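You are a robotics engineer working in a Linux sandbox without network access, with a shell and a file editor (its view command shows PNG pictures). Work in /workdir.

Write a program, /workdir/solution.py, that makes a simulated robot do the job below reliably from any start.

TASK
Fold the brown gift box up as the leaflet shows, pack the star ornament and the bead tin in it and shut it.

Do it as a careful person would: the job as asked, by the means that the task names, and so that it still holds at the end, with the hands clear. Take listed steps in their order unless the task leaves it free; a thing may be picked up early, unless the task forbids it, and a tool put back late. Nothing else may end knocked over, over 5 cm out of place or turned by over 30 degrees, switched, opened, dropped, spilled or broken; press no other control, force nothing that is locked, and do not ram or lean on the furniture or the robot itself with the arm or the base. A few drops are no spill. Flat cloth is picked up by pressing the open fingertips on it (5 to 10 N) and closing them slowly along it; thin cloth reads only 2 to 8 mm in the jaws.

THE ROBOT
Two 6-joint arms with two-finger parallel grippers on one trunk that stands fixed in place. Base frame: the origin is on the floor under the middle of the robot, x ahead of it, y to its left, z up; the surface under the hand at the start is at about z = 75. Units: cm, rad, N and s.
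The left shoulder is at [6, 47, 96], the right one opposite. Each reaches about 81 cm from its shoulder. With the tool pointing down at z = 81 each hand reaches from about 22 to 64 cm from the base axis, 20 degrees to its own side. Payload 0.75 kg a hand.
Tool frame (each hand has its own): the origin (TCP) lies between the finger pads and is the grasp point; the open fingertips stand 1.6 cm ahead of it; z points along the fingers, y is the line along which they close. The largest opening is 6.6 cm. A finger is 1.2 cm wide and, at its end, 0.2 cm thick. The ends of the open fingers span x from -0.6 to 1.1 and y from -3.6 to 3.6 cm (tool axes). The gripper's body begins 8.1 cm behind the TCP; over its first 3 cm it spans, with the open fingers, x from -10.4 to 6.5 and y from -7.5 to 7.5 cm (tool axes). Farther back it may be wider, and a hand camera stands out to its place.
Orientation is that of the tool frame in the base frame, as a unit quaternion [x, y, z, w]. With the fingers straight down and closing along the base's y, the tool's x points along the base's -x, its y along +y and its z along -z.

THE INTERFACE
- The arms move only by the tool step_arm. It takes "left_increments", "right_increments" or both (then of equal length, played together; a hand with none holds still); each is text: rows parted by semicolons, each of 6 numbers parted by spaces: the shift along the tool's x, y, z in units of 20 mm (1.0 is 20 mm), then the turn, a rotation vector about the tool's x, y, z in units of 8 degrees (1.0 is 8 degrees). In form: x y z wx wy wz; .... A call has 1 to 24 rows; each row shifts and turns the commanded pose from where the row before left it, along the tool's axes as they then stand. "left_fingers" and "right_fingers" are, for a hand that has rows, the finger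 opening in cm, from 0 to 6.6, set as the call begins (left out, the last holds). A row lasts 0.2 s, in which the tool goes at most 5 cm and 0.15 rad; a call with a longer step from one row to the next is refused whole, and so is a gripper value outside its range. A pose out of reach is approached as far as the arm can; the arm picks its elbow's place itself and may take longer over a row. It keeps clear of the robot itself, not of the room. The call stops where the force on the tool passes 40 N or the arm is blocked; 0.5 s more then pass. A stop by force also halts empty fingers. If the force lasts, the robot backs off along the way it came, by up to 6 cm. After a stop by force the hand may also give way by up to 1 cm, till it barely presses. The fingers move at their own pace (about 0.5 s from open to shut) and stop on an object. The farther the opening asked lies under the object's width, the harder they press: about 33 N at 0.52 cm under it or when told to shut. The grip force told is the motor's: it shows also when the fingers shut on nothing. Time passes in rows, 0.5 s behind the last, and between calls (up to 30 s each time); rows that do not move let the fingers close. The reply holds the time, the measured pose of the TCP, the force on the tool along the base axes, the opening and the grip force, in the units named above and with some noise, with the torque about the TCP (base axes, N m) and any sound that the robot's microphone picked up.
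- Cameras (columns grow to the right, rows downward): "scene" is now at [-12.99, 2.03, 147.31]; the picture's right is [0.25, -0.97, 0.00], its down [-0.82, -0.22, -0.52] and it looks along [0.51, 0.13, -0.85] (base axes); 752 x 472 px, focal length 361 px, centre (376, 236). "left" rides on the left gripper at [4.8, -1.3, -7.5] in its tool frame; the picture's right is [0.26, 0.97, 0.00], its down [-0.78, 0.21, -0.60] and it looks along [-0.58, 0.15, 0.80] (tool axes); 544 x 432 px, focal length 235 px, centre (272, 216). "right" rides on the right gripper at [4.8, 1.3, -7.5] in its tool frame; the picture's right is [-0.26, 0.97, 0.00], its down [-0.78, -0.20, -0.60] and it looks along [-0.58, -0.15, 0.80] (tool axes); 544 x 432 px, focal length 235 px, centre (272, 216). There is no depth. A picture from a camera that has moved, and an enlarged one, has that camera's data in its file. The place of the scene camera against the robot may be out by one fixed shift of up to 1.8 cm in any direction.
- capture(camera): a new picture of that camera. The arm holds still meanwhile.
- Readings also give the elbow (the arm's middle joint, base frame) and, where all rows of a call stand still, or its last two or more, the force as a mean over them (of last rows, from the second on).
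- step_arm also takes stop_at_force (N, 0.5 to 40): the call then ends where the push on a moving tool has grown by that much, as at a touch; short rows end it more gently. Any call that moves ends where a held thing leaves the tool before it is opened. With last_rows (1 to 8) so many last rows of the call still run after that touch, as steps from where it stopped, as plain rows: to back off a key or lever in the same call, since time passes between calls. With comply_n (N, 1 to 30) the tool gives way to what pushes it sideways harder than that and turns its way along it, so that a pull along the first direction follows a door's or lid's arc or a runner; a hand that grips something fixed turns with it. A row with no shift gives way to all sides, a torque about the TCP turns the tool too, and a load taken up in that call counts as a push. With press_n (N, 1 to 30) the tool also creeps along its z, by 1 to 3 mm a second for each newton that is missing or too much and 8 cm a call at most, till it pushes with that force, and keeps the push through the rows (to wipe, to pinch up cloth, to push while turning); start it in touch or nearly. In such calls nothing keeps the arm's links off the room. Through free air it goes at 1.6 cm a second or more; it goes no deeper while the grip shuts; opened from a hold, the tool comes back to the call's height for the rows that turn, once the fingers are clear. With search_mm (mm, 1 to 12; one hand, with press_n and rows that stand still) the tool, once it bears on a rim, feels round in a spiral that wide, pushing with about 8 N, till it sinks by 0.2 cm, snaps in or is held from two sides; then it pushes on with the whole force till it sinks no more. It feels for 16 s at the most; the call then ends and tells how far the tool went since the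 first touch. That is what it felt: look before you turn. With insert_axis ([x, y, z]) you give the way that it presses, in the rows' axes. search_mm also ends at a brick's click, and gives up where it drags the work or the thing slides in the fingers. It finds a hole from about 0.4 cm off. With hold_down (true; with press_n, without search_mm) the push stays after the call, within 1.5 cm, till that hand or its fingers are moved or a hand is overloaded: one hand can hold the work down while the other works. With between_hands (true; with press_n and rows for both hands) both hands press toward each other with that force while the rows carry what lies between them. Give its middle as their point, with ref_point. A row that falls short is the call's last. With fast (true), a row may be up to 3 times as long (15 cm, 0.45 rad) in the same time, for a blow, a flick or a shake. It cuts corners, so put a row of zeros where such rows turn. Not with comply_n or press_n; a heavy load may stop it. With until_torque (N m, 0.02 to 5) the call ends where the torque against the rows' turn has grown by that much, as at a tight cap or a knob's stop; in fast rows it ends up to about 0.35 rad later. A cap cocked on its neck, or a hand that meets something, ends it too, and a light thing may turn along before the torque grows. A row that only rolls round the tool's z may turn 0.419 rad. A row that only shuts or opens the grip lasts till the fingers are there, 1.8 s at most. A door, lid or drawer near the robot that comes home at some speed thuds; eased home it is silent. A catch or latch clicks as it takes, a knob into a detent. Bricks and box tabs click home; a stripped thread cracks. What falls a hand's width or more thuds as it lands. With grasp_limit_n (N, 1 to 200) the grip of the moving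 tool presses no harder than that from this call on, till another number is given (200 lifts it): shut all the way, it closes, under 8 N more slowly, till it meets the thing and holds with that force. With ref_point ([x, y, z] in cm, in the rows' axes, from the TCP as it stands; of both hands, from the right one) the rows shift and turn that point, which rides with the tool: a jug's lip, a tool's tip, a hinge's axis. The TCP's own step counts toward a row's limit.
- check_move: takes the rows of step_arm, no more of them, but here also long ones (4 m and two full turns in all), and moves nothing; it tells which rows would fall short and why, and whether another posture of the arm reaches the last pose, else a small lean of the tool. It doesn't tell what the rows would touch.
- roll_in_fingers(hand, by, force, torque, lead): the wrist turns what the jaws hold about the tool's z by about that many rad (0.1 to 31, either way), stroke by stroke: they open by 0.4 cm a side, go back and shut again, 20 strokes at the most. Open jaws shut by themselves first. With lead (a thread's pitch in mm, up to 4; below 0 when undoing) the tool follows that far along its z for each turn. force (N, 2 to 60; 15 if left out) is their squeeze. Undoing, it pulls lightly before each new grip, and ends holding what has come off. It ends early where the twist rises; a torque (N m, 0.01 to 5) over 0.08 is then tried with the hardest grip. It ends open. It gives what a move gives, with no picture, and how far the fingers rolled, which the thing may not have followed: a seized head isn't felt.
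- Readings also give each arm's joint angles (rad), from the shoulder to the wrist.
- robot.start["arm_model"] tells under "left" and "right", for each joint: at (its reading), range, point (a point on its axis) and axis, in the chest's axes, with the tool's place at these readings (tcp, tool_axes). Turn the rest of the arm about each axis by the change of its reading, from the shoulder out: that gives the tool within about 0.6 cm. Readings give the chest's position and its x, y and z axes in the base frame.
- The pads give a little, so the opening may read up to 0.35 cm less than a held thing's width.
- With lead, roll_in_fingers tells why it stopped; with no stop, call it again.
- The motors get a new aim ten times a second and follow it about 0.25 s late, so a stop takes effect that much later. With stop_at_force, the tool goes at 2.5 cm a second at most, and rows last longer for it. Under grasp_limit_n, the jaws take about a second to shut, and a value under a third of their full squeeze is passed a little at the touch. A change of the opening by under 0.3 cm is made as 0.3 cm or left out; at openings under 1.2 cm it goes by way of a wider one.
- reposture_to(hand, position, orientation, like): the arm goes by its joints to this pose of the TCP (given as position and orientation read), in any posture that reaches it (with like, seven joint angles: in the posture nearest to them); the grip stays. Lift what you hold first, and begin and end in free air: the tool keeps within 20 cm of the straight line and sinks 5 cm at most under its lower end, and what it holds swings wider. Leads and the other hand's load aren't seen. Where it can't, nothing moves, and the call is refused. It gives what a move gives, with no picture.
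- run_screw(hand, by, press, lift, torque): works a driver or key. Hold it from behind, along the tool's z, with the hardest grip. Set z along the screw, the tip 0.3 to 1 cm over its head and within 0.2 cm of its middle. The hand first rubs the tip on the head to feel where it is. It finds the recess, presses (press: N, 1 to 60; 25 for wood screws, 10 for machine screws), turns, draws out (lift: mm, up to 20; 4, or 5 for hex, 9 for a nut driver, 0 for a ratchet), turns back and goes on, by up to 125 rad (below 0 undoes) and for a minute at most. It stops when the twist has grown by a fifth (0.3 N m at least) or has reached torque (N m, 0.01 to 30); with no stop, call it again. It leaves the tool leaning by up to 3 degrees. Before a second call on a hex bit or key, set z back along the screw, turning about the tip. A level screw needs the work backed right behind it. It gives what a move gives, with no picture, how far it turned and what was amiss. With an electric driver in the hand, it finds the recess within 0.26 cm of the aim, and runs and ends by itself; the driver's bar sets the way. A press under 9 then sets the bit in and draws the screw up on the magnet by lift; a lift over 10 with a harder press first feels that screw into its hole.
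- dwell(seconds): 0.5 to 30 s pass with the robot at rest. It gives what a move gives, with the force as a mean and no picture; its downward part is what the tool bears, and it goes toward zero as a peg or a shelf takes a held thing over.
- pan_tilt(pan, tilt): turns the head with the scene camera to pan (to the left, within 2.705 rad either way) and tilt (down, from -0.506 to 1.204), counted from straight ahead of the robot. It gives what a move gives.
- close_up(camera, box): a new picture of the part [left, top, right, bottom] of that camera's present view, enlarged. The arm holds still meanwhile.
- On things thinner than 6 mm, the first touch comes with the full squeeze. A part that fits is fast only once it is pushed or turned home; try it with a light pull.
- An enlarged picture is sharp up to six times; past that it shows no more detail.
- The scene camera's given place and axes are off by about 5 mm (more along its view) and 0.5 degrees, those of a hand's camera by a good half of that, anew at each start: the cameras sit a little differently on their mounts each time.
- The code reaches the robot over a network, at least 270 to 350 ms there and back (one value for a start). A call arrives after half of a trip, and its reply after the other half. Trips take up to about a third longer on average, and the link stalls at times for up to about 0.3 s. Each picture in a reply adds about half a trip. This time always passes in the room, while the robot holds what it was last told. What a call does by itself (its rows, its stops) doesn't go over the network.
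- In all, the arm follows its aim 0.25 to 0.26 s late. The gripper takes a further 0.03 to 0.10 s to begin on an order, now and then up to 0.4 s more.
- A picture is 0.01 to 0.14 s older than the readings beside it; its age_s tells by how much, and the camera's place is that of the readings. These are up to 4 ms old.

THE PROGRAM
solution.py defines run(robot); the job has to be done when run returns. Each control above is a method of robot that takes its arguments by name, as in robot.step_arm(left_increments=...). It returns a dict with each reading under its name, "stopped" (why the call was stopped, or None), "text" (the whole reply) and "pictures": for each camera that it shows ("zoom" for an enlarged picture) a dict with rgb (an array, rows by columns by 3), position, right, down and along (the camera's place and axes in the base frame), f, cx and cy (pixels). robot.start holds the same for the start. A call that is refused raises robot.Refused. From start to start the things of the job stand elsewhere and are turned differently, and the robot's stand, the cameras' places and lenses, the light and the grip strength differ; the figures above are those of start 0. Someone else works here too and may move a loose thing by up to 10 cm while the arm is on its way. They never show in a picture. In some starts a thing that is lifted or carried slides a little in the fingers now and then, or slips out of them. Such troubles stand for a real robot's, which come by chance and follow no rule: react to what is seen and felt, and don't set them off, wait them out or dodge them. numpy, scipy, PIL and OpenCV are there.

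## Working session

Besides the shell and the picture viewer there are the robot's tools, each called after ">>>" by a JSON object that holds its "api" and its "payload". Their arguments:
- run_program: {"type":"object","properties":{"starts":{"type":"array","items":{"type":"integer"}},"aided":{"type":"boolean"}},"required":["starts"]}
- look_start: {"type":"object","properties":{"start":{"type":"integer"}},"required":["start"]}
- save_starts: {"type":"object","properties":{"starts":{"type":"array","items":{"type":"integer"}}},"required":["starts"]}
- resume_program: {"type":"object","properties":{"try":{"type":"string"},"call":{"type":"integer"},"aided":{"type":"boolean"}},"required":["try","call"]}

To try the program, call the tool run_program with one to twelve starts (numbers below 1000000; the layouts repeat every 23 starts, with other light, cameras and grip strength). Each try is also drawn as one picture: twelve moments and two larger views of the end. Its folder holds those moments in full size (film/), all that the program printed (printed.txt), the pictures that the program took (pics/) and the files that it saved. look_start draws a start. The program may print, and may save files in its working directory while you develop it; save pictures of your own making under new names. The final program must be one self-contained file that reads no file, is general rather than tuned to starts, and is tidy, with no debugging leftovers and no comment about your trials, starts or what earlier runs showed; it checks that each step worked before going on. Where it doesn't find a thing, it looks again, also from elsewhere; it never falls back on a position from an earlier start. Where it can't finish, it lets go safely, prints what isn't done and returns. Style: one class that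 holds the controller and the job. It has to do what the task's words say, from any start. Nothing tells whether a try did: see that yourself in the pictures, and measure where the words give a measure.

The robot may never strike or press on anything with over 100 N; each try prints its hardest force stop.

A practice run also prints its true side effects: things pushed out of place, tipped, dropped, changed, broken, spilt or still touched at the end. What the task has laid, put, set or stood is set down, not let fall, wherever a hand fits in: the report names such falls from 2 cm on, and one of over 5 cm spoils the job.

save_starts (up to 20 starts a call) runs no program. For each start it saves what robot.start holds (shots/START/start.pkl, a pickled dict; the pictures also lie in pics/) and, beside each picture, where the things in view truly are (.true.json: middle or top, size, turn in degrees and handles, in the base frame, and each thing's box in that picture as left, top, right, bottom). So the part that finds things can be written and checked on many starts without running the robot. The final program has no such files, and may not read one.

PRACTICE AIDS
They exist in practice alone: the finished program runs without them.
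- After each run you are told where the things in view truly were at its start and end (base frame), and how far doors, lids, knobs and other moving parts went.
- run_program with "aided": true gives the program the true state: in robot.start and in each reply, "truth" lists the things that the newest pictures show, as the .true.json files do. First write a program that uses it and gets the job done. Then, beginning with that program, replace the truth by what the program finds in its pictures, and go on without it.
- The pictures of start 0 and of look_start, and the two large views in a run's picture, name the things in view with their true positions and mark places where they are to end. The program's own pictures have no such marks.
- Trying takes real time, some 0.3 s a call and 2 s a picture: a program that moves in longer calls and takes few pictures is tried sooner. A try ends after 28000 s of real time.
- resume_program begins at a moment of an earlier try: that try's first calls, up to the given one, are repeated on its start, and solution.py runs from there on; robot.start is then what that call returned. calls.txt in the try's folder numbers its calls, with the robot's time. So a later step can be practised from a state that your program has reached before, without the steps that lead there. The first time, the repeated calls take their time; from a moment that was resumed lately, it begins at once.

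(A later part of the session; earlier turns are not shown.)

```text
truly, at the start (base frame, cm): brown gift box middle [42.5, 2.8, 75.1], turned 151.0 degrees; star ornament middle [40.2, 30.5, 76.4], turned -80.0 degrees; brown gift box inside top [42.4, 2.7, 75.3], turned 151.0 degrees; bead tin middle [49.5, 30.5, 76.4], turned -90.0 degrees; brown gift box right side middle [33.5, 7.7, 75.1], turned to -0.0 degrees (shut 90.0, open 0.0); brown gift box right back ear middle [28.4, -1.6, 75.1], turned to 0.0 degrees (shut 90.0, open 0.0); brown gift box back wall middle [37.3, -6.6, 75.1], turned to -0.0 degrees (shut 90.0, open 0.0); brown gift box right front ear middle [38.6, 17.2, 75.1], turned to -0.0 degrees (shut 90.0, open 0.0); brown gift box right lid wing middle [24.2, -11.4, 75.1], turned to 0.0 degrees (shut 90.0, open 0.0); brown gift box front wall middle [47.6, 12.3, 75.1], turned to -0.0 degrees (shut 90.0, open 0.0); brown gift box left side middle [51.4, -2.0, 75.1], turned to -0.0 degrees (shut 90.0, open 0.0); brown gift box lid middle [32.4, -15.5, 75.1], turned to 0.0 degrees (shut 90.0, open 0.0); brown gift box left back ear middle [46.3, -11.4, 75.1], turned to 0.0 degrees (shut 90.0, open 0.0); brown gift box wall top middle [49.0, 14.8, 75.1], turned to -0.0 degrees (shut 90.0, open 0.0); brown gift box left lid wing middle [40.3, -20.2, 75.1], turned to 0.0 degrees (shut 90.0, open 0.0); brown gift box inner wall middle [50.3, 17.3, 75.1], turned to -0.0 degrees (shut 90.0, open 0.0)
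truly, at the end (base frame, cm): brown gift box middle [47.9, 6.9, 75.1], turned 180.0 degrees; star ornament middle [44.3, 7.1, 76.1], turned -50.0 degrees; brown gift box inside top [47.9, 6.8, 75.3], turned 180.0 degrees; bead tin middle [51.4, 7.0, 76.1], turned -31.0 degrees; folded yellow t-shirt middle [40.0, 46.5, 78.1], turned -89.0 degrees; paint dabber middle [39.0, -34.5, 78.9], turned 90.0 degrees; folded red t-shirt middle [41.0, 46.9, 76.0], turned -91.0 degrees; ornament board middle [44.9, 30.5, 75.3], turned -90.0 degrees; orange beaker middle [49.0, -36.0, 77.3], turned 90.0 degrees; brown gift box right front ear middle [43.3, 14.8, 77.7], turned to 89.6 degrees (shut 90.0, open 0.0); brown gift box wall top middle [48.0, 14.8, 80.2], turned to 91.3 degrees (shut 90.0, open 0.0); brown gift box front wall middle [48.0, 15.1, 77.7], turned to 89.4 degrees (shut 90.0, open 0.0); brown gift box inner wall middle [48.0, 14.4, 77.7], turned to 87.9 degrees (shut 90.0, open 0.0)
truly, parts that move: brown gift box right side turns from 90 (shut) to 0 (open) degrees: -0 at the start, -0 to 138.2 on the way, 90.4 at the end; brown gift box right back ear turns from 90 (shut) to 0 (open) degrees: 0 at the start, -5.2 to 147.6 on the way, 89.4 at the end; brown gift box back wall turns from 90 (shut) to 0 (open) degrees: -0 at the start, -1.6 to 90.5 on the way, 86.8 at the end; brown gift box right front ear turns from 90 (shut) to 0 (open) degrees: -0 at the start, -5 to 148.2 on the way, 89.6 at the end; brown gift box right lid wing turns from 90 (shut) to 0 (open) degrees: 0 at the start, 0 to 152.8 on the way, 88.6 at the end; brown gift box front wall turns from 90 (shut) to 0 (open) degrees: -0 at the start, -0.8 to 90.7 on the way, 89.4 at the end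; brown gift box left side turns from 90 (shut) to 0 (open) degrees: -0 at the start, -0 to 134.3 on the way, 89.5 at the end; brown gift box lid turns from 90 (shut) to 0 (open) degrees: 0 at the start, -0.8 to 92.6 on the way, 84.9 at the end
Trying to pack the star ornament: it has moved.
Trying to shut the lid: the box has come away with the finger.
Trying to shut the lid: the box has moved.
The box is folded, packed and shut.
[902 1925s] END real 1611

start 243: the program ran to its end; ended at 1653 s after 740 calls; force stops 0; side effects: none; picture: runs/095_start243/film.png
truly, at the start (base frame, cm): brown gift box middle [48.4, -24.7, 75.1], turned -134.0 degrees; star ornament middle [42.5, 7.2, 76.4], turned 115.0 degrees; brown gift box inside top [48.5, -24.8, 75.3], turned -134.0 degrees; bead tin middle [33.5, 4.7, 76.4], turned 105.0 degrees; ornament board middle [37.9, 5.9, 75.3], turned 105.0 degrees; brown gift box right front ear middle [33.5, -24.6, 75.1], turned to -0.0 degrees (shut 90.0, open 0.0); brown gift box front wall middle [40.6, -17.3, 75.1], turned to -0.0 degrees (shut 90.0, open 0.0); brown gift box inner wall middle [36.5, -13.3, 75.1], turned to 0.0 degrees (shut 90.0, open 0.0); brown gift box wall top middle [38.5, -15.3, 75.1], turned to -0.0 degrees (shut 90.0, open 0.0); brown gift box right side middle [41.3, -32.1, 75.1], turned to -0.0 degrees (shut 90.0, open 0.0); folded yellow t-shirt middle [40.0, 26.5, 78.1], turned -89.0 degrees; brown gift box left front ear middle [47.6, -9.9, 75.1], turned to -0.0 degrees (shut 90.0, open 0.0); folded red t-shirt middle [41.0, 27.0, 76.0], turned -91.0 degrees; brown gift box right back ear middle [49.0, -39.4, 75.1], turned to 0.0 degrees (shut 90.0, open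 0.0); brown gift box left side middle [55.4, -17.3, 75.1], turned to -0.0 degrees (shut 90.0, open 0.0); brown gift box back wall middle [56.1, -32.1, 75.1], turned to -0.0 degrees (shut 90.0, open 0.0)
truly, at the end (base frame, cm): brown gift box middle [35.0, -7.9, 75.1], turned -173.0 degrees; star ornament middle [31.0, -8.1, 76.1], turned -112.0 degrees; brown gift box inside top [35.0, -8.1, 75.3], turned -173.0 degrees; bead tin middle [38.5, -7.4, 76.1], turned 82.0 degrees; brown gift box lid flap middle [36.3, -18.7, 95.2], turned to 65.9 degrees (shut 90.0, open 0.0); brown gift box right lid wing middle [29.1, -18.9, 87.1], turned to 91.5 degrees (shut 90.0, open 0.0); brown gift box lid middle [36.5, -19.9, 86.6], turned to 36.8 degrees (shut 90.0, open 0.0); paint dabber middle [39.0, -54.5, 78.9], turned 90.0 degrees; folded yellow t-shirt middle [40.0, 26.5, 78.1], turned -89.0 degrees; folded red t-shirt middle [41.0, 27.0, 76.0], turned -91.0 degrees; brown gift box left lid wing middle [43.4, -17.1, 87.1], turned to 89.1 degrees (shut 90.0, open 0.0); brown gift box right back ear middle [31.2, -16.4, 77.7], turned to 87.3 degrees (shut 90.0, open 0.0); brown gift box back wall middle [36.2, -17.7, 77.1], turned to 48.7 degrees (shut 90.0, open 0.0); orange beaker middle [49.0, -56.0, 77.3], turned 90.0 degrees; brown gift box left back ear middle [40.8, -15.2, 77.7], turned to 86.6 degrees (shut 90.0, open 0.0); brown gift box right side middle [27.4, -8.8, 77.7], turned to 89.5 degrees (shut 90.0, open 0.0)
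truly, parts that move: brown gift box right front ear turns from 90 (shut) to 0 (open) degrees: -0 at the start, -3.2 to 145.1 on the way, 89.6 at the end; brown gift box front wall turns from 90 (shut) to 0 (open) degrees: -0 at the start, -1.6 to 91.2 on the way, 89.4 at the end; brown gift box inner wall turns from 90 (shut) to 0 (open) degrees: 0 at the start, 0 to 131.8 on the way, 88.8 at the end; brown gift box wall top turns from 90 (shut) to 0 (open) degrees: -0 at the start, -0 to 92.1 on the way, 90.4 at the end; brown gift box right side turns from 90 (shut) to 0 (open) degrees: -0 at the start, -0 to 137 on the way, 89.5 at the end; brown gift box left front ear turns from 90 (shut) to 0 (open) degrees: -0 at the start, -1.1 to 146.9 on the way, 89.6 at the end; brown gift box right back ear turns from 90 (shut) to 0 (open) degrees: 0 at the start, -3.3 to 148.8 on the way, 87.3 at the end; brown gift box left side turns from 90 (shut) to 0 (open) degrees: -0 at the start, -0 to 131 on the way, 89.5 at the end
Trying to shut the lid: the box has come away with the finger.
Trying to shut the lid: the left arm cannot reach that far.
Trying to shut the lid: the left arm cannot reach that far.
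Trying to shut the lid: the left arm cannot reach that far.
Trying to shut the lid: the left arm cannot reach that far.
Trying to shut the lid: the left arm cannot reach that far.
Trying to shut the lid: the left arm cannot reach that far.
Not done: shut the lid
[740 1648s] END real 1329

start 244: the program ran to its end; ended at 1767 s after 810 calls; force stops 0; side effects: none; picture: runs/095_start244/film.png
truly, at the start (base frame, cm): brown gift box middle [42.9, -14.9, 75.1], turned -150.0 degrees; star ornament middle [43.5, 9.1, 76.4], turned -80.0 degrees; brown gift box inside top [43.0, -15.0, 75.3], turned -150.0 degrees; bead tin middle [52.7, 9.3, 76.4], turned -90.0 degrees; brown gift box right side middle [34.0, -19.9, 75.1], turned to -0.0 degrees (shut 90.0, open 0.0); brown gift box right back ear middle [39.3, -29.2, 75.1], turned to 0.0 degrees (shut 90.0, open 0.0); folded yellow t-shirt middle [40.0, 26.5, 78.1], turned -89.0 degrees; brown gift box back wall middle [48.2, -24.2, 75.1], turned to -0.0 degrees (shut 90.0, open 0.0); brown gift box right front ear middle [28.7, -10.5, 75.1], turned to -0.0 degrees (shut 90.0, open 0.0); folded red t-shirt middle [41.0, 27.0, 76.0], turned -91.0 degrees; brown gift box inner wall middle [34.8, -0.5, 75.1], turned to 0.0 degrees (shut 90.0, open 0.0); ornament board middle [48.2, 9.2, 75.3], turned -90.0 degrees; brown gift box right lid wing middle [45.4, -37.9, 75.1], turned to 0.0 degrees (shut 90.0, open 0.0); brown gift box front wall middle [37.6, -5.5, 75.1], turned to -0.0 degrees (shut 90.0, open 0.0); brown gift box wall top middle [36.2, -3.0, 75.1], turned to -0.0 degrees (shut 90.0, open 0.0); brown gift box lid middle [53.2, -33.1, 75.1], turned to 0.0 degrees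 (shut 90.0, open 0.0)
truly, at the end (base frame, cm): brown gift box middle [35.8, -7.7, 75.1], turned -179.0 degrees; brown gift box inside top [35.8, -7.9, 75.3], turned -179.0 degrees; paint dabber middle [39.0, -54.5, 78.9], turned 90.0 degrees; folded yellow t-shirt middle [40.0, 26.5, 78.1], turned -89.0 degrees; folded red t-shirt middle [41.0, 27.0, 76.0], turned -91.0 degrees; brown gift box right back ear middle [31.2, -15.7, 77.7], turned to 89.5 degrees (shut 90.0, open 0.0); orange beaker middle [49.0, -56.0, 77.3], turned 90.0 degrees; brown gift box back wall middle [36.0, -15.9, 77.7], turned to 87.7 degrees (shut 90.0, open 0.0); brown gift box lid middle [35.8, -8.4, 79.9], turned to 94.8 degrees (shut 90.0, open 0.0); brown gift box right lid wing middle [28.5, -8.3, 77.9], turned to 88.2 degrees (shut 90.0, open 0.0); brown gift box right side middle [28.1, -7.9, 77.7], turned to 89.7 degrees (shut 90.0, open 0.0)
truly, parts that move: brown gift box right side turns from 90 (shut) to 0 (open) degrees: -0 at the start, -0 to 134.5 on the way, 89.7 at the end; brown gift box right back ear turns from 90 (shut) to 0 (open) degrees: 0 at the start, -0.9 to 147.3 on the way, 89.5 at the end; brown gift box back wall turns from 90 (shut) to 0 (open) degrees: -0 at the start, -1.5 to 90.5 on the way, 87.7 at the end; brown gift box right front ear turns from 90 (shut) to 0 (open) degrees: -0 at the start, -1.1 to 145.9 on the way, 89.6 at the end; brown gift box inner wall turns from 90 (shut) to 0 (open) degrees: 0 at the start, 0 to 132.8 on the way, 87.1 at the end; brown gift box right lid wing turns from 90 (shut) to 0 (open) degrees: 0 at the start, 0 to 152.7 on the way, 88.2 at the end; brown gift box front wall turns from 90 (shut) to 0 (open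) degrees: -0 at the start, -1.4 to 90.7 on the way, 89.5 at the end; brown gift box wall top turns from 90 (shut) to 0 (open) degrees: -0 at the start, -0.1 to 93.6 on the way, 92.1 at the end
Trying to pack the star ornament: stopped in row 2 (left hand): the held thing left the tool; the commanded pose is now the measured one.
Trying to pack the star ornament: stopped in row 2 (left hand): the held thing left the tool; the commanded pose is now the measured one.
Trying to shut the lid: the box has come away with the finger.
The box is folded, packed and shut.
[810 1766s] END real 1506

start 245: the program ran to its end; ended at 1988 s after 888 calls; force stops 0; side effects: none; picture: runs/095_start245/film.png
truly, at the start (base frame, cm): brown gift box middle [48.1, -17.0, 75.1], turned -168.0 degrees; star ornament middle [46.3, 9.1, 76.4], turned -79.0 degrees; brown gift box inside top [48.2, -17.2, 75.3], turned -168.0 degrees; bead tin middle [55.6, 9.4, 76.4], turned -89.0 degrees; brown gift box right back ear middle [40.4, -29.6, 75.1], turned to 0.0 degrees (shut 90.0, open 0.0); brown gift box back wall middle [50.4, -27.5, 75.1], turned to -0.0 degrees (shut 90.0, open 0.0); brown gift box right lid wing middle [43.7, -39.7, 75.1], turned to 0.0 degrees (shut 90.0, open 0.0); brown gift box lid middle [52.5, -37.5, 75.1], turned to 0.0 degrees (shut 90.0, open 0.0); brown gift box right side middle [38.1, -19.2, 75.1], turned to -0.0 degrees (shut 90.0, open 0.0); brown gift box left back ear middle [60.3, -25.3, 75.1], turned to 0.0 degrees (shut 90.0, open 0.0); brown gift box left lid wing middle [61.6, -35.9, 75.1], turned to 0.0 degrees (shut 90.0, open 0.0); brown gift box lid flap middle [54.6, -47.0, 75.1], turned to 0.0 degrees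 (shut 90.0, open 0.0); brown gift box left side middle [58.1, -14.9, 75.1], turned to -0.0 degrees (shut 90.0, open 0.0); paint dabber middle [44.0, -54.5, 78.9], turned 90.0 degrees; brown gift box right front ear middle [35.9, -8.7, 75.1], turned to -0.0 degrees (shut 90.0, open 0.0); brown gift box front wall middle [45.9, -6.5, 75.1], turned to -0.0 degrees (shut 90.0, open 0.0)
truly, at the end (base frame, cm): brown gift box middle [41.4, -6.4, 75.1], turned -172.0 degrees; brown gift box inside top [41.4, -6.6, 75.3], turned -172.0 degrees; paint dabber middle [44.0, -54.5, 78.9], turned 90.0 degrees; folded yellow t-shirt middle [45.0, 26.5, 78.1], turned -89.0 degrees; folded red t-shirt middle [46.0, 26.9, 76.0], turned -91.0 degrees; brown gift box right back ear middle [37.7, -14.8, 77.7], turned to 89.5 degrees (shut 90.0, open 0.0); brown gift box back wall middle [42.5, -14.6, 77.7], turned to 87.5 degrees (shut 90.0, open 0.0); orange beaker middle [54.0, -56.0, 77.3], turned 90.0 degrees; brown gift box right lid wing middle [34.3, -7.8, 78.2], turned to 89.7 degrees (shut 90.0, open 0.0); brown gift box right side middle [33.8, -7.5, 77.7], turned to 89.8 degrees (shut 90.0, open 0.0); brown gift box lid middle [41.5, -7.1, 80.2], turned to 92.9 degrees (shut 90.0, open 0.0)
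truly, parts that move: brown gift box right back ear turns from 90 (shut) to 0 (open) degrees: 0 at the start, -4.2 to 147.9 on the way, 89.5 at the end; brown gift box back wall turns from 90 (shut) to 0 (open) degrees: -0 at the start, -3.9 to 90.5 on the way, 87.5 at the end; brown gift box right lid wing turns from 90 (shut) to 0 (open) degrees: 0 at the start, 0 to 151.2 on the way, 89.7 at the end; brown gift box lid turns from 90 (shut) to 0 (open) degrees: 0 at the start, -0.7 to 92.9 on the way, 92.9 at the end; brown gift box right side turns from 90 (shut) to 0 (open) degrees: -0 at the start, -0 to 137.6 on the way, 89.8 at the end; brown gift box left back ear turns from 90 (shut) to 0 (open) degrees: 0 at the start, -4.5 to 147.5 on the way, 89.4 at the end; brown gift box left lid wing turns from 90 (shut) to 0 (open) degrees: 0 at the start, 0 to 153.3 on the way, 89.4 at the end; brown gift box lid flap turns from 90 (shut) to 0 (open) degrees: 0 at the start, -33.5 to 115.9 on the way, 86.8 at the end
Trying to fold the left side up: the finger has missed the edge.
Trying to shut the lid: the box has come away with the finger.
The box is folded, packed and shut.
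[888 1987s] END real 1618

start 246: the program ran to its end; ended at 1772 s after 831 calls; force stops 0; side effects: none; picture: runs/095_start246/film.png
truly, at the start (base frame, cm): brown gift box middle [50.5, -13.9, 75.1], turned -178.0 degrees; star ornament middle [44.9, 14.8, 76.4], turned -86.0 degrees; brown gift box inside top [50.5, -14.1, 75.3], turned -178.0 degrees; bead tin middle [54.1, 13.9, 76.4], turned -96.0 degrees; ornament board middle [49.7, 14.4, 75.3], turned -96.0 degrees; brown gift box right front ear middle [39.9, -3.6, 75.1], turned to -0.0 degrees (shut 90.0, open 0.0); folded yellow t-shirt middle [45.0, 31.5, 78.1], turned -89.0 degrees; brown gift box right side middle [40.3, -14.3, 75.1], turned to -0.0 degrees (shut 90.0, open 0.0); brown gift box inner wall middle [49.9, 2.6, 75.1], turned to 0.0 degrees (shut 90.0, open 0.0); brown gift box wall top middle [50.0, -0.3, 75.1], turned to -0.0 degrees (shut 90.0, open 0.0); brown gift box front wall middle [50.1, -3.2, 75.1], turned to -0.0 degrees (shut 90.0, open 0.0); folded red t-shirt middle [46.0, 31.9, 76.0], turned -91.0 degrees; brown gift box right back ear middle [40.8, -25.0, 75.1], turned to 0.0 degrees (shut 90.0, open 0.0); brown gift box back wall middle [51.0, -24.6, 75.1], turned to -0.0 degrees (shut 90.0, open 0.0); brown gift box left front ear middle [60.3, -2.8, 75.1], turned to -0.0 degrees (shut 90.0, open 0.0); brown gift box right lid wing middle [42.2, -35.5, 75.1], turned to 0.0 degrees (shut 90.0, open 0.0)
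truly, at the end (base frame, cm): brown gift box middle [41.2, -2.4, 75.1], turned -173.0 degrees; brown gift box inside top [41.2, -2.6, 75.3], turned -173.0 degrees; paint dabber middle [44.0, -49.5, 78.9], turned 90.0 degrees; folded yellow t-shirt middle [45.0, 31.5, 78.1], turned -89.0 degrees; folded red t-shirt middle [46.0, 31.9, 76.0], turned -91.0 degrees; orange beaker middle [54.0, -51.0, 77.3], turned 90.0 degrees; brown gift box right back ear middle [37.4, -10.8, 77.7], turned to 89.5 degrees (shut 90.0, open 0.0); brown gift box back wall middle [42.2, -10.6, 77.7], turned to 87.5 degrees (shut 90.0, open 0.0)
truly, parts that move: brown gift box right front ear turns from 90 (shut) to 0 (open) degrees: -0 at the start, -4.2 to 146.5 on the way, 89.6 at the end; brown gift box right side turns from 90 (shut) to 0 (open) degrees: -0 at the start, -0 to 137.7 on the way, 90.2 at the end; brown gift box inner wall turns from 90 (shut) to 0 (open) degrees: 0 at the start, -1.3 to 130.5 on the way, 89.7 at the end; brown gift box wall top turns from 90 (shut) to 0 (open) degrees: -0 at the start, -0.1 to 94 on the way, 89.5 at the end; brown gift box front wall turns from 90 (shut) to 0 (open) degrees: -0 at the start, -1.3 to 90.6 on the way, 89.4 at the end; brown gift box right back ear turns from 90 (shut) to 0 (open) degrees: 0 at the start, -4.4 to 147.9 on the way, 89.5 at the end; brown gift box back wall turns from 90 (shut) to 0 (open) degrees: -0 at the start, -1.8 to 90.5 on the way, 87.5 at the end; brown gift box left front ear turns from 90 (shut) to 0 (open) degrees: -0 at the start, -2.3 to 146.8 on the way, 89.6 at the end
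Trying to shut the lid: the box has come away with the finger.
The box is folded, packed and shut.
[831 1772s] END real 1500

start 247: the program ran to its end; ended at 1612 s after 736 calls; force stops 0; side effects: none; picture: runs/095_start247/film.png
truly, at the start (base frame, cm): brown gift box middle [42.8, -9.6, 75.1], turned -151.0 degrees; star ornament middle [44.9, 20.0, 76.4], turned -81.0 degrees; brown gift box inside top [42.9, -9.7, 75.3], turned -151.0 degrees; bead tin middle [54.2, 19.9, 76.4], turned -91.0 degrees; brown gift box right side middle [33.9, -14.5, 75.1], turned to -0.0 degrees (shut 90.0, open 0.0); folded yellow t-shirt middle [40.0, 36.5, 78.1], turned -89.0 degrees; brown gift box right front ear middle [28.7, -5.0, 75.1], turned to -0.0 degrees (shut 90.0, open 0.0); brown gift box front wall middle [37.7, -0.2, 75.1], turned to -0.0 degrees (shut 90.0, open 0.0); ornament board middle [49.7, 20.0, 75.3], turned -91.0 degrees; brown gift box wall top middle [36.3, 2.4, 75.1], turned to -0.0 degrees (shut 90.0, open 0.0); folded red t-shirt middle [41.0, 36.9, 76.0], turned -91.0 degrees; brown gift box inner wall middle [35.0, 4.9, 75.1], turned to 0.0 degrees (shut 90.0, open 0.0); brown gift box right back ear middle [39.0, -23.8, 75.1], turned to 0.0 degrees (shut 90.0, open 0.0); brown gift box back wall middle [48.0, -19.0, 75.1], turned to -0.0 degrees (shut 90.0, open 0.0); brown gift box left side middle [51.8, -4.7, 75.1], turned to -0.0 degrees (shut 90.0, open 0.0); brown gift box left front ear middle [46.6, 4.7, 75.1], turned to -0.0 degrees (shut 90.0, open 0.0)
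truly, at the end (base frame, cm): brown gift box middle [41.4, -2.2, 75.1], turned -171.0 degrees; brown gift box inside top [41.5, -2.4, 75.3], turned -171.0 degrees; paint dabber middle [39.0, -44.5, 78.9], turned 90.0 degrees; folded yellow t-shirt middle [40.0, 36.5, 78.1], turned -89.0 degrees; folded red t-shirt middle [41.0, 36.9, 76.0], turned -91.0 degrees; orange beaker middle [49.0, -46.0, 77.3], turned 90.0 degrees; brown gift box right back ear middle [37.9, -10.7, 77.7], turned to 89.5 degrees (shut 90.0, open 0.0); ornament board middle [49.7, 20.0, 75.3], turned -91.0 degrees; brown gift box back wall middle [42.7, -10.4, 77.7], turned to 87.6 degrees (shut 90.0, open 0.0)
truly, parts that move: brown gift box right side turns from 90 (shut) to 0 (open) degrees: -0 at the start, -0 to 133.7 on the way, 89.7 at the end; brown gift box right front ear turns from 90 (shut) to 0 (open) degrees: -0 at the start, -0.1 to 144.2 on the way, 89.6 at the end; brown gift box front wall turns from 90 (shut) to 0 (open) degrees: -0 at the start, -1.2 to 91.2 on the way, 89.5 at the end; brown gift box wall top turns from 90 (shut) to 0 (open) degrees: -0 at the start, -0.1 to 94.4 on the way, 93.4 at the end; brown gift box inner wall turns from 90 (shut) to 0 (open) degrees: 0 at the start, 0 to 130.2 on the way, 85.8 at the end; brown gift box right back ear turns from 90 (shut) to 0 (open) degrees: 0 at the start, -0.1 to 147.4 on the way, 89.5 at the end; brown gift box back wall turns from 90 (shut) to 0 (open) degrees: -0 at the start, -1.5 to 90.5 on the way, 87.6 at the end; brown gift box left side turns from 90 (shut) to 0 (open) degrees: -0 at the start, -0 to 138 on the way, 90.4 at the end
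Trying to shut the lid: the box has come away with the finger.
The box is folded, packed and shut.
[736 1611s] END real 1449
```

```bash
cd /workdir; ls; wc -l src/*.py final.py; python tools/sum.py 095 6 | head -120
```

```text
__pycache__
arm.py
box.py
dev.py
devrun.py
dry
exp.py
final.py
job.py
job2.py
job3.py
job4.py
job5.py
job6.py
job7.py
kin.py
lib.py
lib2.py
m.png
m2.png
old
pics
prim.py
probe.py
runs
shots
solution.py
src
start0
tools
vk.py
   298 src/a_geometry.py
   106 src/b2_pictures.py
   364 src/b_stages.py
   279 src/c_control.py
   319 src/d_vision.py
   139 src/e_planner.py
   575 src/f_job.py
  2080 final.py
  4160 total
== 095_start231 [967 2091s] END real 1697 hauls 12
   rside(77,58,43,1) lside(77,71,56,41) looseinner(23,11) front(20,20,20,20,20) shutlid(120,94,117)
     [8 18s] fit 2 l 2s true [ 50.9 -16.5 4. ] perr [-1.4 -0.3 -2.5] | 
     427 945s TROUBLE fold the front up and roll it in the tabs have not clicked @ fold_front, roll_front, press_tabs
     482 1054s TROUBLE fold the front up and roll it in the tabs have not clicked @ fold_front, roll_front, press_tabs
     859 1861s TROUBLE shut the lid the box has come away with the finger @ shut, lift_off
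== 095_start232 [798 1707s] END real 1445 hauls 12
   rside(77,54) lside(77,56,40,3) looseinner(24,5) front(20,20,20) shutlid(117,90,116)
     685 1484s TROUBLE shut the lid the box has come away with the finger @ shut, lift_off
== 095_start234 [733 1614s] END real 1406 hauls 8
   rside(77,72,54) lside(77,56,41) looseinner(24,9) front(20,20,20) rwing(86,1) shutlid(123,94,116)
     628 1400s TROUBLE shut the lid the box has come away with the finger @ shut, lift_off
== 095_start235 [878 1948s] END real 1593 hauls 15
   rside(77,58,42,2) lside(77,79,79,79,79,60,45,2) looseinner(23,7) front(20,20,20) shutlid(123,93,117)
     763 1703s TROUBLE shut the lid the box has come away with the finger @ shut, lift_off
     [812 1811s] fit 90 slr 14s true [40. 0.9 30. ] perr [0.1 0.3 0.4] | lid=24(+2) flap=64(+0) Rf=90(+10)
     [816 1828s] fit 91 ls 0s true [40. 0.9 30. ] perr [0.1 0.2 0.5] | Rf=90(+11)
     [878 1948s] fit 96 slr 11s true [43.8 6.8 -8. ] perr [-0. 0.3 0.5] | back=88(-0) lid=93(-2) flap=87(-10) Rs=89(+3) Lw=89(+3)
== 095_start236 [970 2080s] END real 1713 hauls 14
   rside(77,54) lside(78,55) looseinner(24,7) front(20,20,20) shutlid(122,88,118,73,118,72,116)
     618 1372s TROUBLE shut the lid the box has come away with the finger @ shut, lift_off
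     747 1622s TROUBLE shut the lid the flap has caught on the front wall @ shut, tuck_flap
     [797 1733s] fit 81 slr 14s true [44.2 -1.5 53. ] perr [ 0. -0. -0.6] | back=35(-0) lid=24(-1) flap=64(+23)
     [812 1772s] fit 83 sl 0s true [45.6 3.2 -7. ] perr [-0. -0.1 -0.4] | flap=64(+23) Rb=86(+4)
     [827 1803s] fit 85 r 0s true [45.6 3.2 -7. ] perr [ 0. -0.1 -0.1] | flap=64(+23)
     [846 1829s] fit 86 ls 1s true [45.8 3.3 -7. ] perr [-0. 0. 0.1] | lid=67(-0) flap=63(+23)
== 095_start241 [858 1791s] END real 1470 hauls 13
   rside(77,55,41,1) lside(77,71,56,42,0) looseinner(23,13) lfrontear(82,0) front(20,20,20) shutlid(119,95,118)
     742 1564s TROUBLE shut the lid the box has come away with the finger @ shut, lift_off
== 095_start242 [902 1925s] END real 1611 hauls 12
   rside(77,77,73,54) lside(77,79,79,78,70,53) looseinner(24,6) front(20,20,20) packstarornam(20,20) shutlid(118,83,118,12)
     649 1463s TROUBLE pack the star ornament it has moved @ pack, pick_up, pick_up
     748 1626s TROUBLE shut the lid the box has come away with the finger @ shut, lift_off
     [801 1739s] fit 86 slr 16s true [39.6 -1.9 37. ] perr [-0.1 0.1 0.2] | back=30(+2) lid=30(-4) flap=65(+27)
     [805 1757s] fit 87 ls 0s true [39.6 -1.9 37. ] perr [-0.1 0.1 0.2] | flap=65(+26)
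     [813 1774s] fit 88 sl 0s true [47.2 7. -1. ] perr [-0.1 0.1 0.4] | flap=65(+25) Rb=86(+3)
     [830 1808s] fit 90 r 0s true [47.2 7. -1. ] perr [-0.1 -0. 0.6] | flap=65(+26)
== 095_start243 [740 1648s] END real 1329 hauls 10
   rside(77,54) lside(78,55,40) looseinner(24,8) lfrontear(82,1) front(20,20,20) rwing(86,0) shutlid(119,90,90,90,90,90,90)
     712 1588s TROUBLE shut the lid the box has come away with the finger @ shut, lift_off
     720 1601s TROUBLE shut the lid the left arm cannot reach that far @ shut, fold_flap, hold_front, take, reach, travel
     722 1601s TROUBLE shut the lid the left arm cannot reach that far @ shut, fold_flap, hold_front, take, reach, travel
     724 1601s TROUBLE shut the lid the left arm cannot reach that far @ shut, fold_flap, hold_front, take, reach, travel
     726 1601s TROUBLE shut the lid the left arm cannot reach that far @ shut, fold_flap, hold_front, take, reach, travel
     737 1648s TROUBLE shut the lid the left arm cannot reach that far @ shut, fold_flap, hold_front, take, reach, travel
== 095_start244 [810 1766s] END real 1506 hauls 12
   rside(77,55,42) lside(77,58,41) looseinner(23,5) front(20,20,20) packstarornam(20,20,20) shutlid(122,94,116)
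     [5 9s] fit 1 s 0s true [ 42.9 -14.9 30. ] perr [ 0.6 1.3 -0.6] | 
     575 1314s TROUBLE pack the star ornament stopped in row 2 (left hand): the held thing left the tool; the commanded pose is now the measured one @ pack
     597 1350s TROUBLE pack the star ornament stopped in row 2 (left hand): the held thing left the tool; the commanded pose is now the measured one @ pack
     708 1545s TROUBLE shut the lid the box has come away with the finger @ shut, lift_off
== 095_start245 [888 1987s] END real 1618 hauls 11
   rside(77,56,41,3) lside(76,73,55,53) looseinner(24,11) front(20,20,20) rwing(87,0) shutlid(117,95,117)
     130 311s TROUBLE fold the left side up the finger has missed the edge @ fold_side, pinch
     779 1755s TROUBLE shut the lid the box has come away with the finger @ shut, lift_off
== 095_start246 [831 1772s] END real 1500 hauls 15
   rside(77,58,42,2) lside(77,59,44,0) looseinner(24,12) front(20,20,20) shutlid(122,90,115)
     721 1552s TROUBLE shut the lid the box has come away with the finger @ shut, lift_off
     [831 1772s] fit 88 slr 11s true [41.2 -2.4 7. ] perr [ 0.2 -0.1 -0.1] | front=89(-3) back=88(+3) lid=93(-5) flap=87(-16) Rf=90(+4) Rb=90(-5) Lb=89(-5)
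== 095_start247 [736 1611s] END real 1449 hauls 8
   rside(77,55,40) lside(77,58,41,0) looseinner(23,9) front(20,20,20) shutlid(117,92,116)
     634 1396s TROUBLE shut the lid the box has come away with the finger @ shut, lift_off
```

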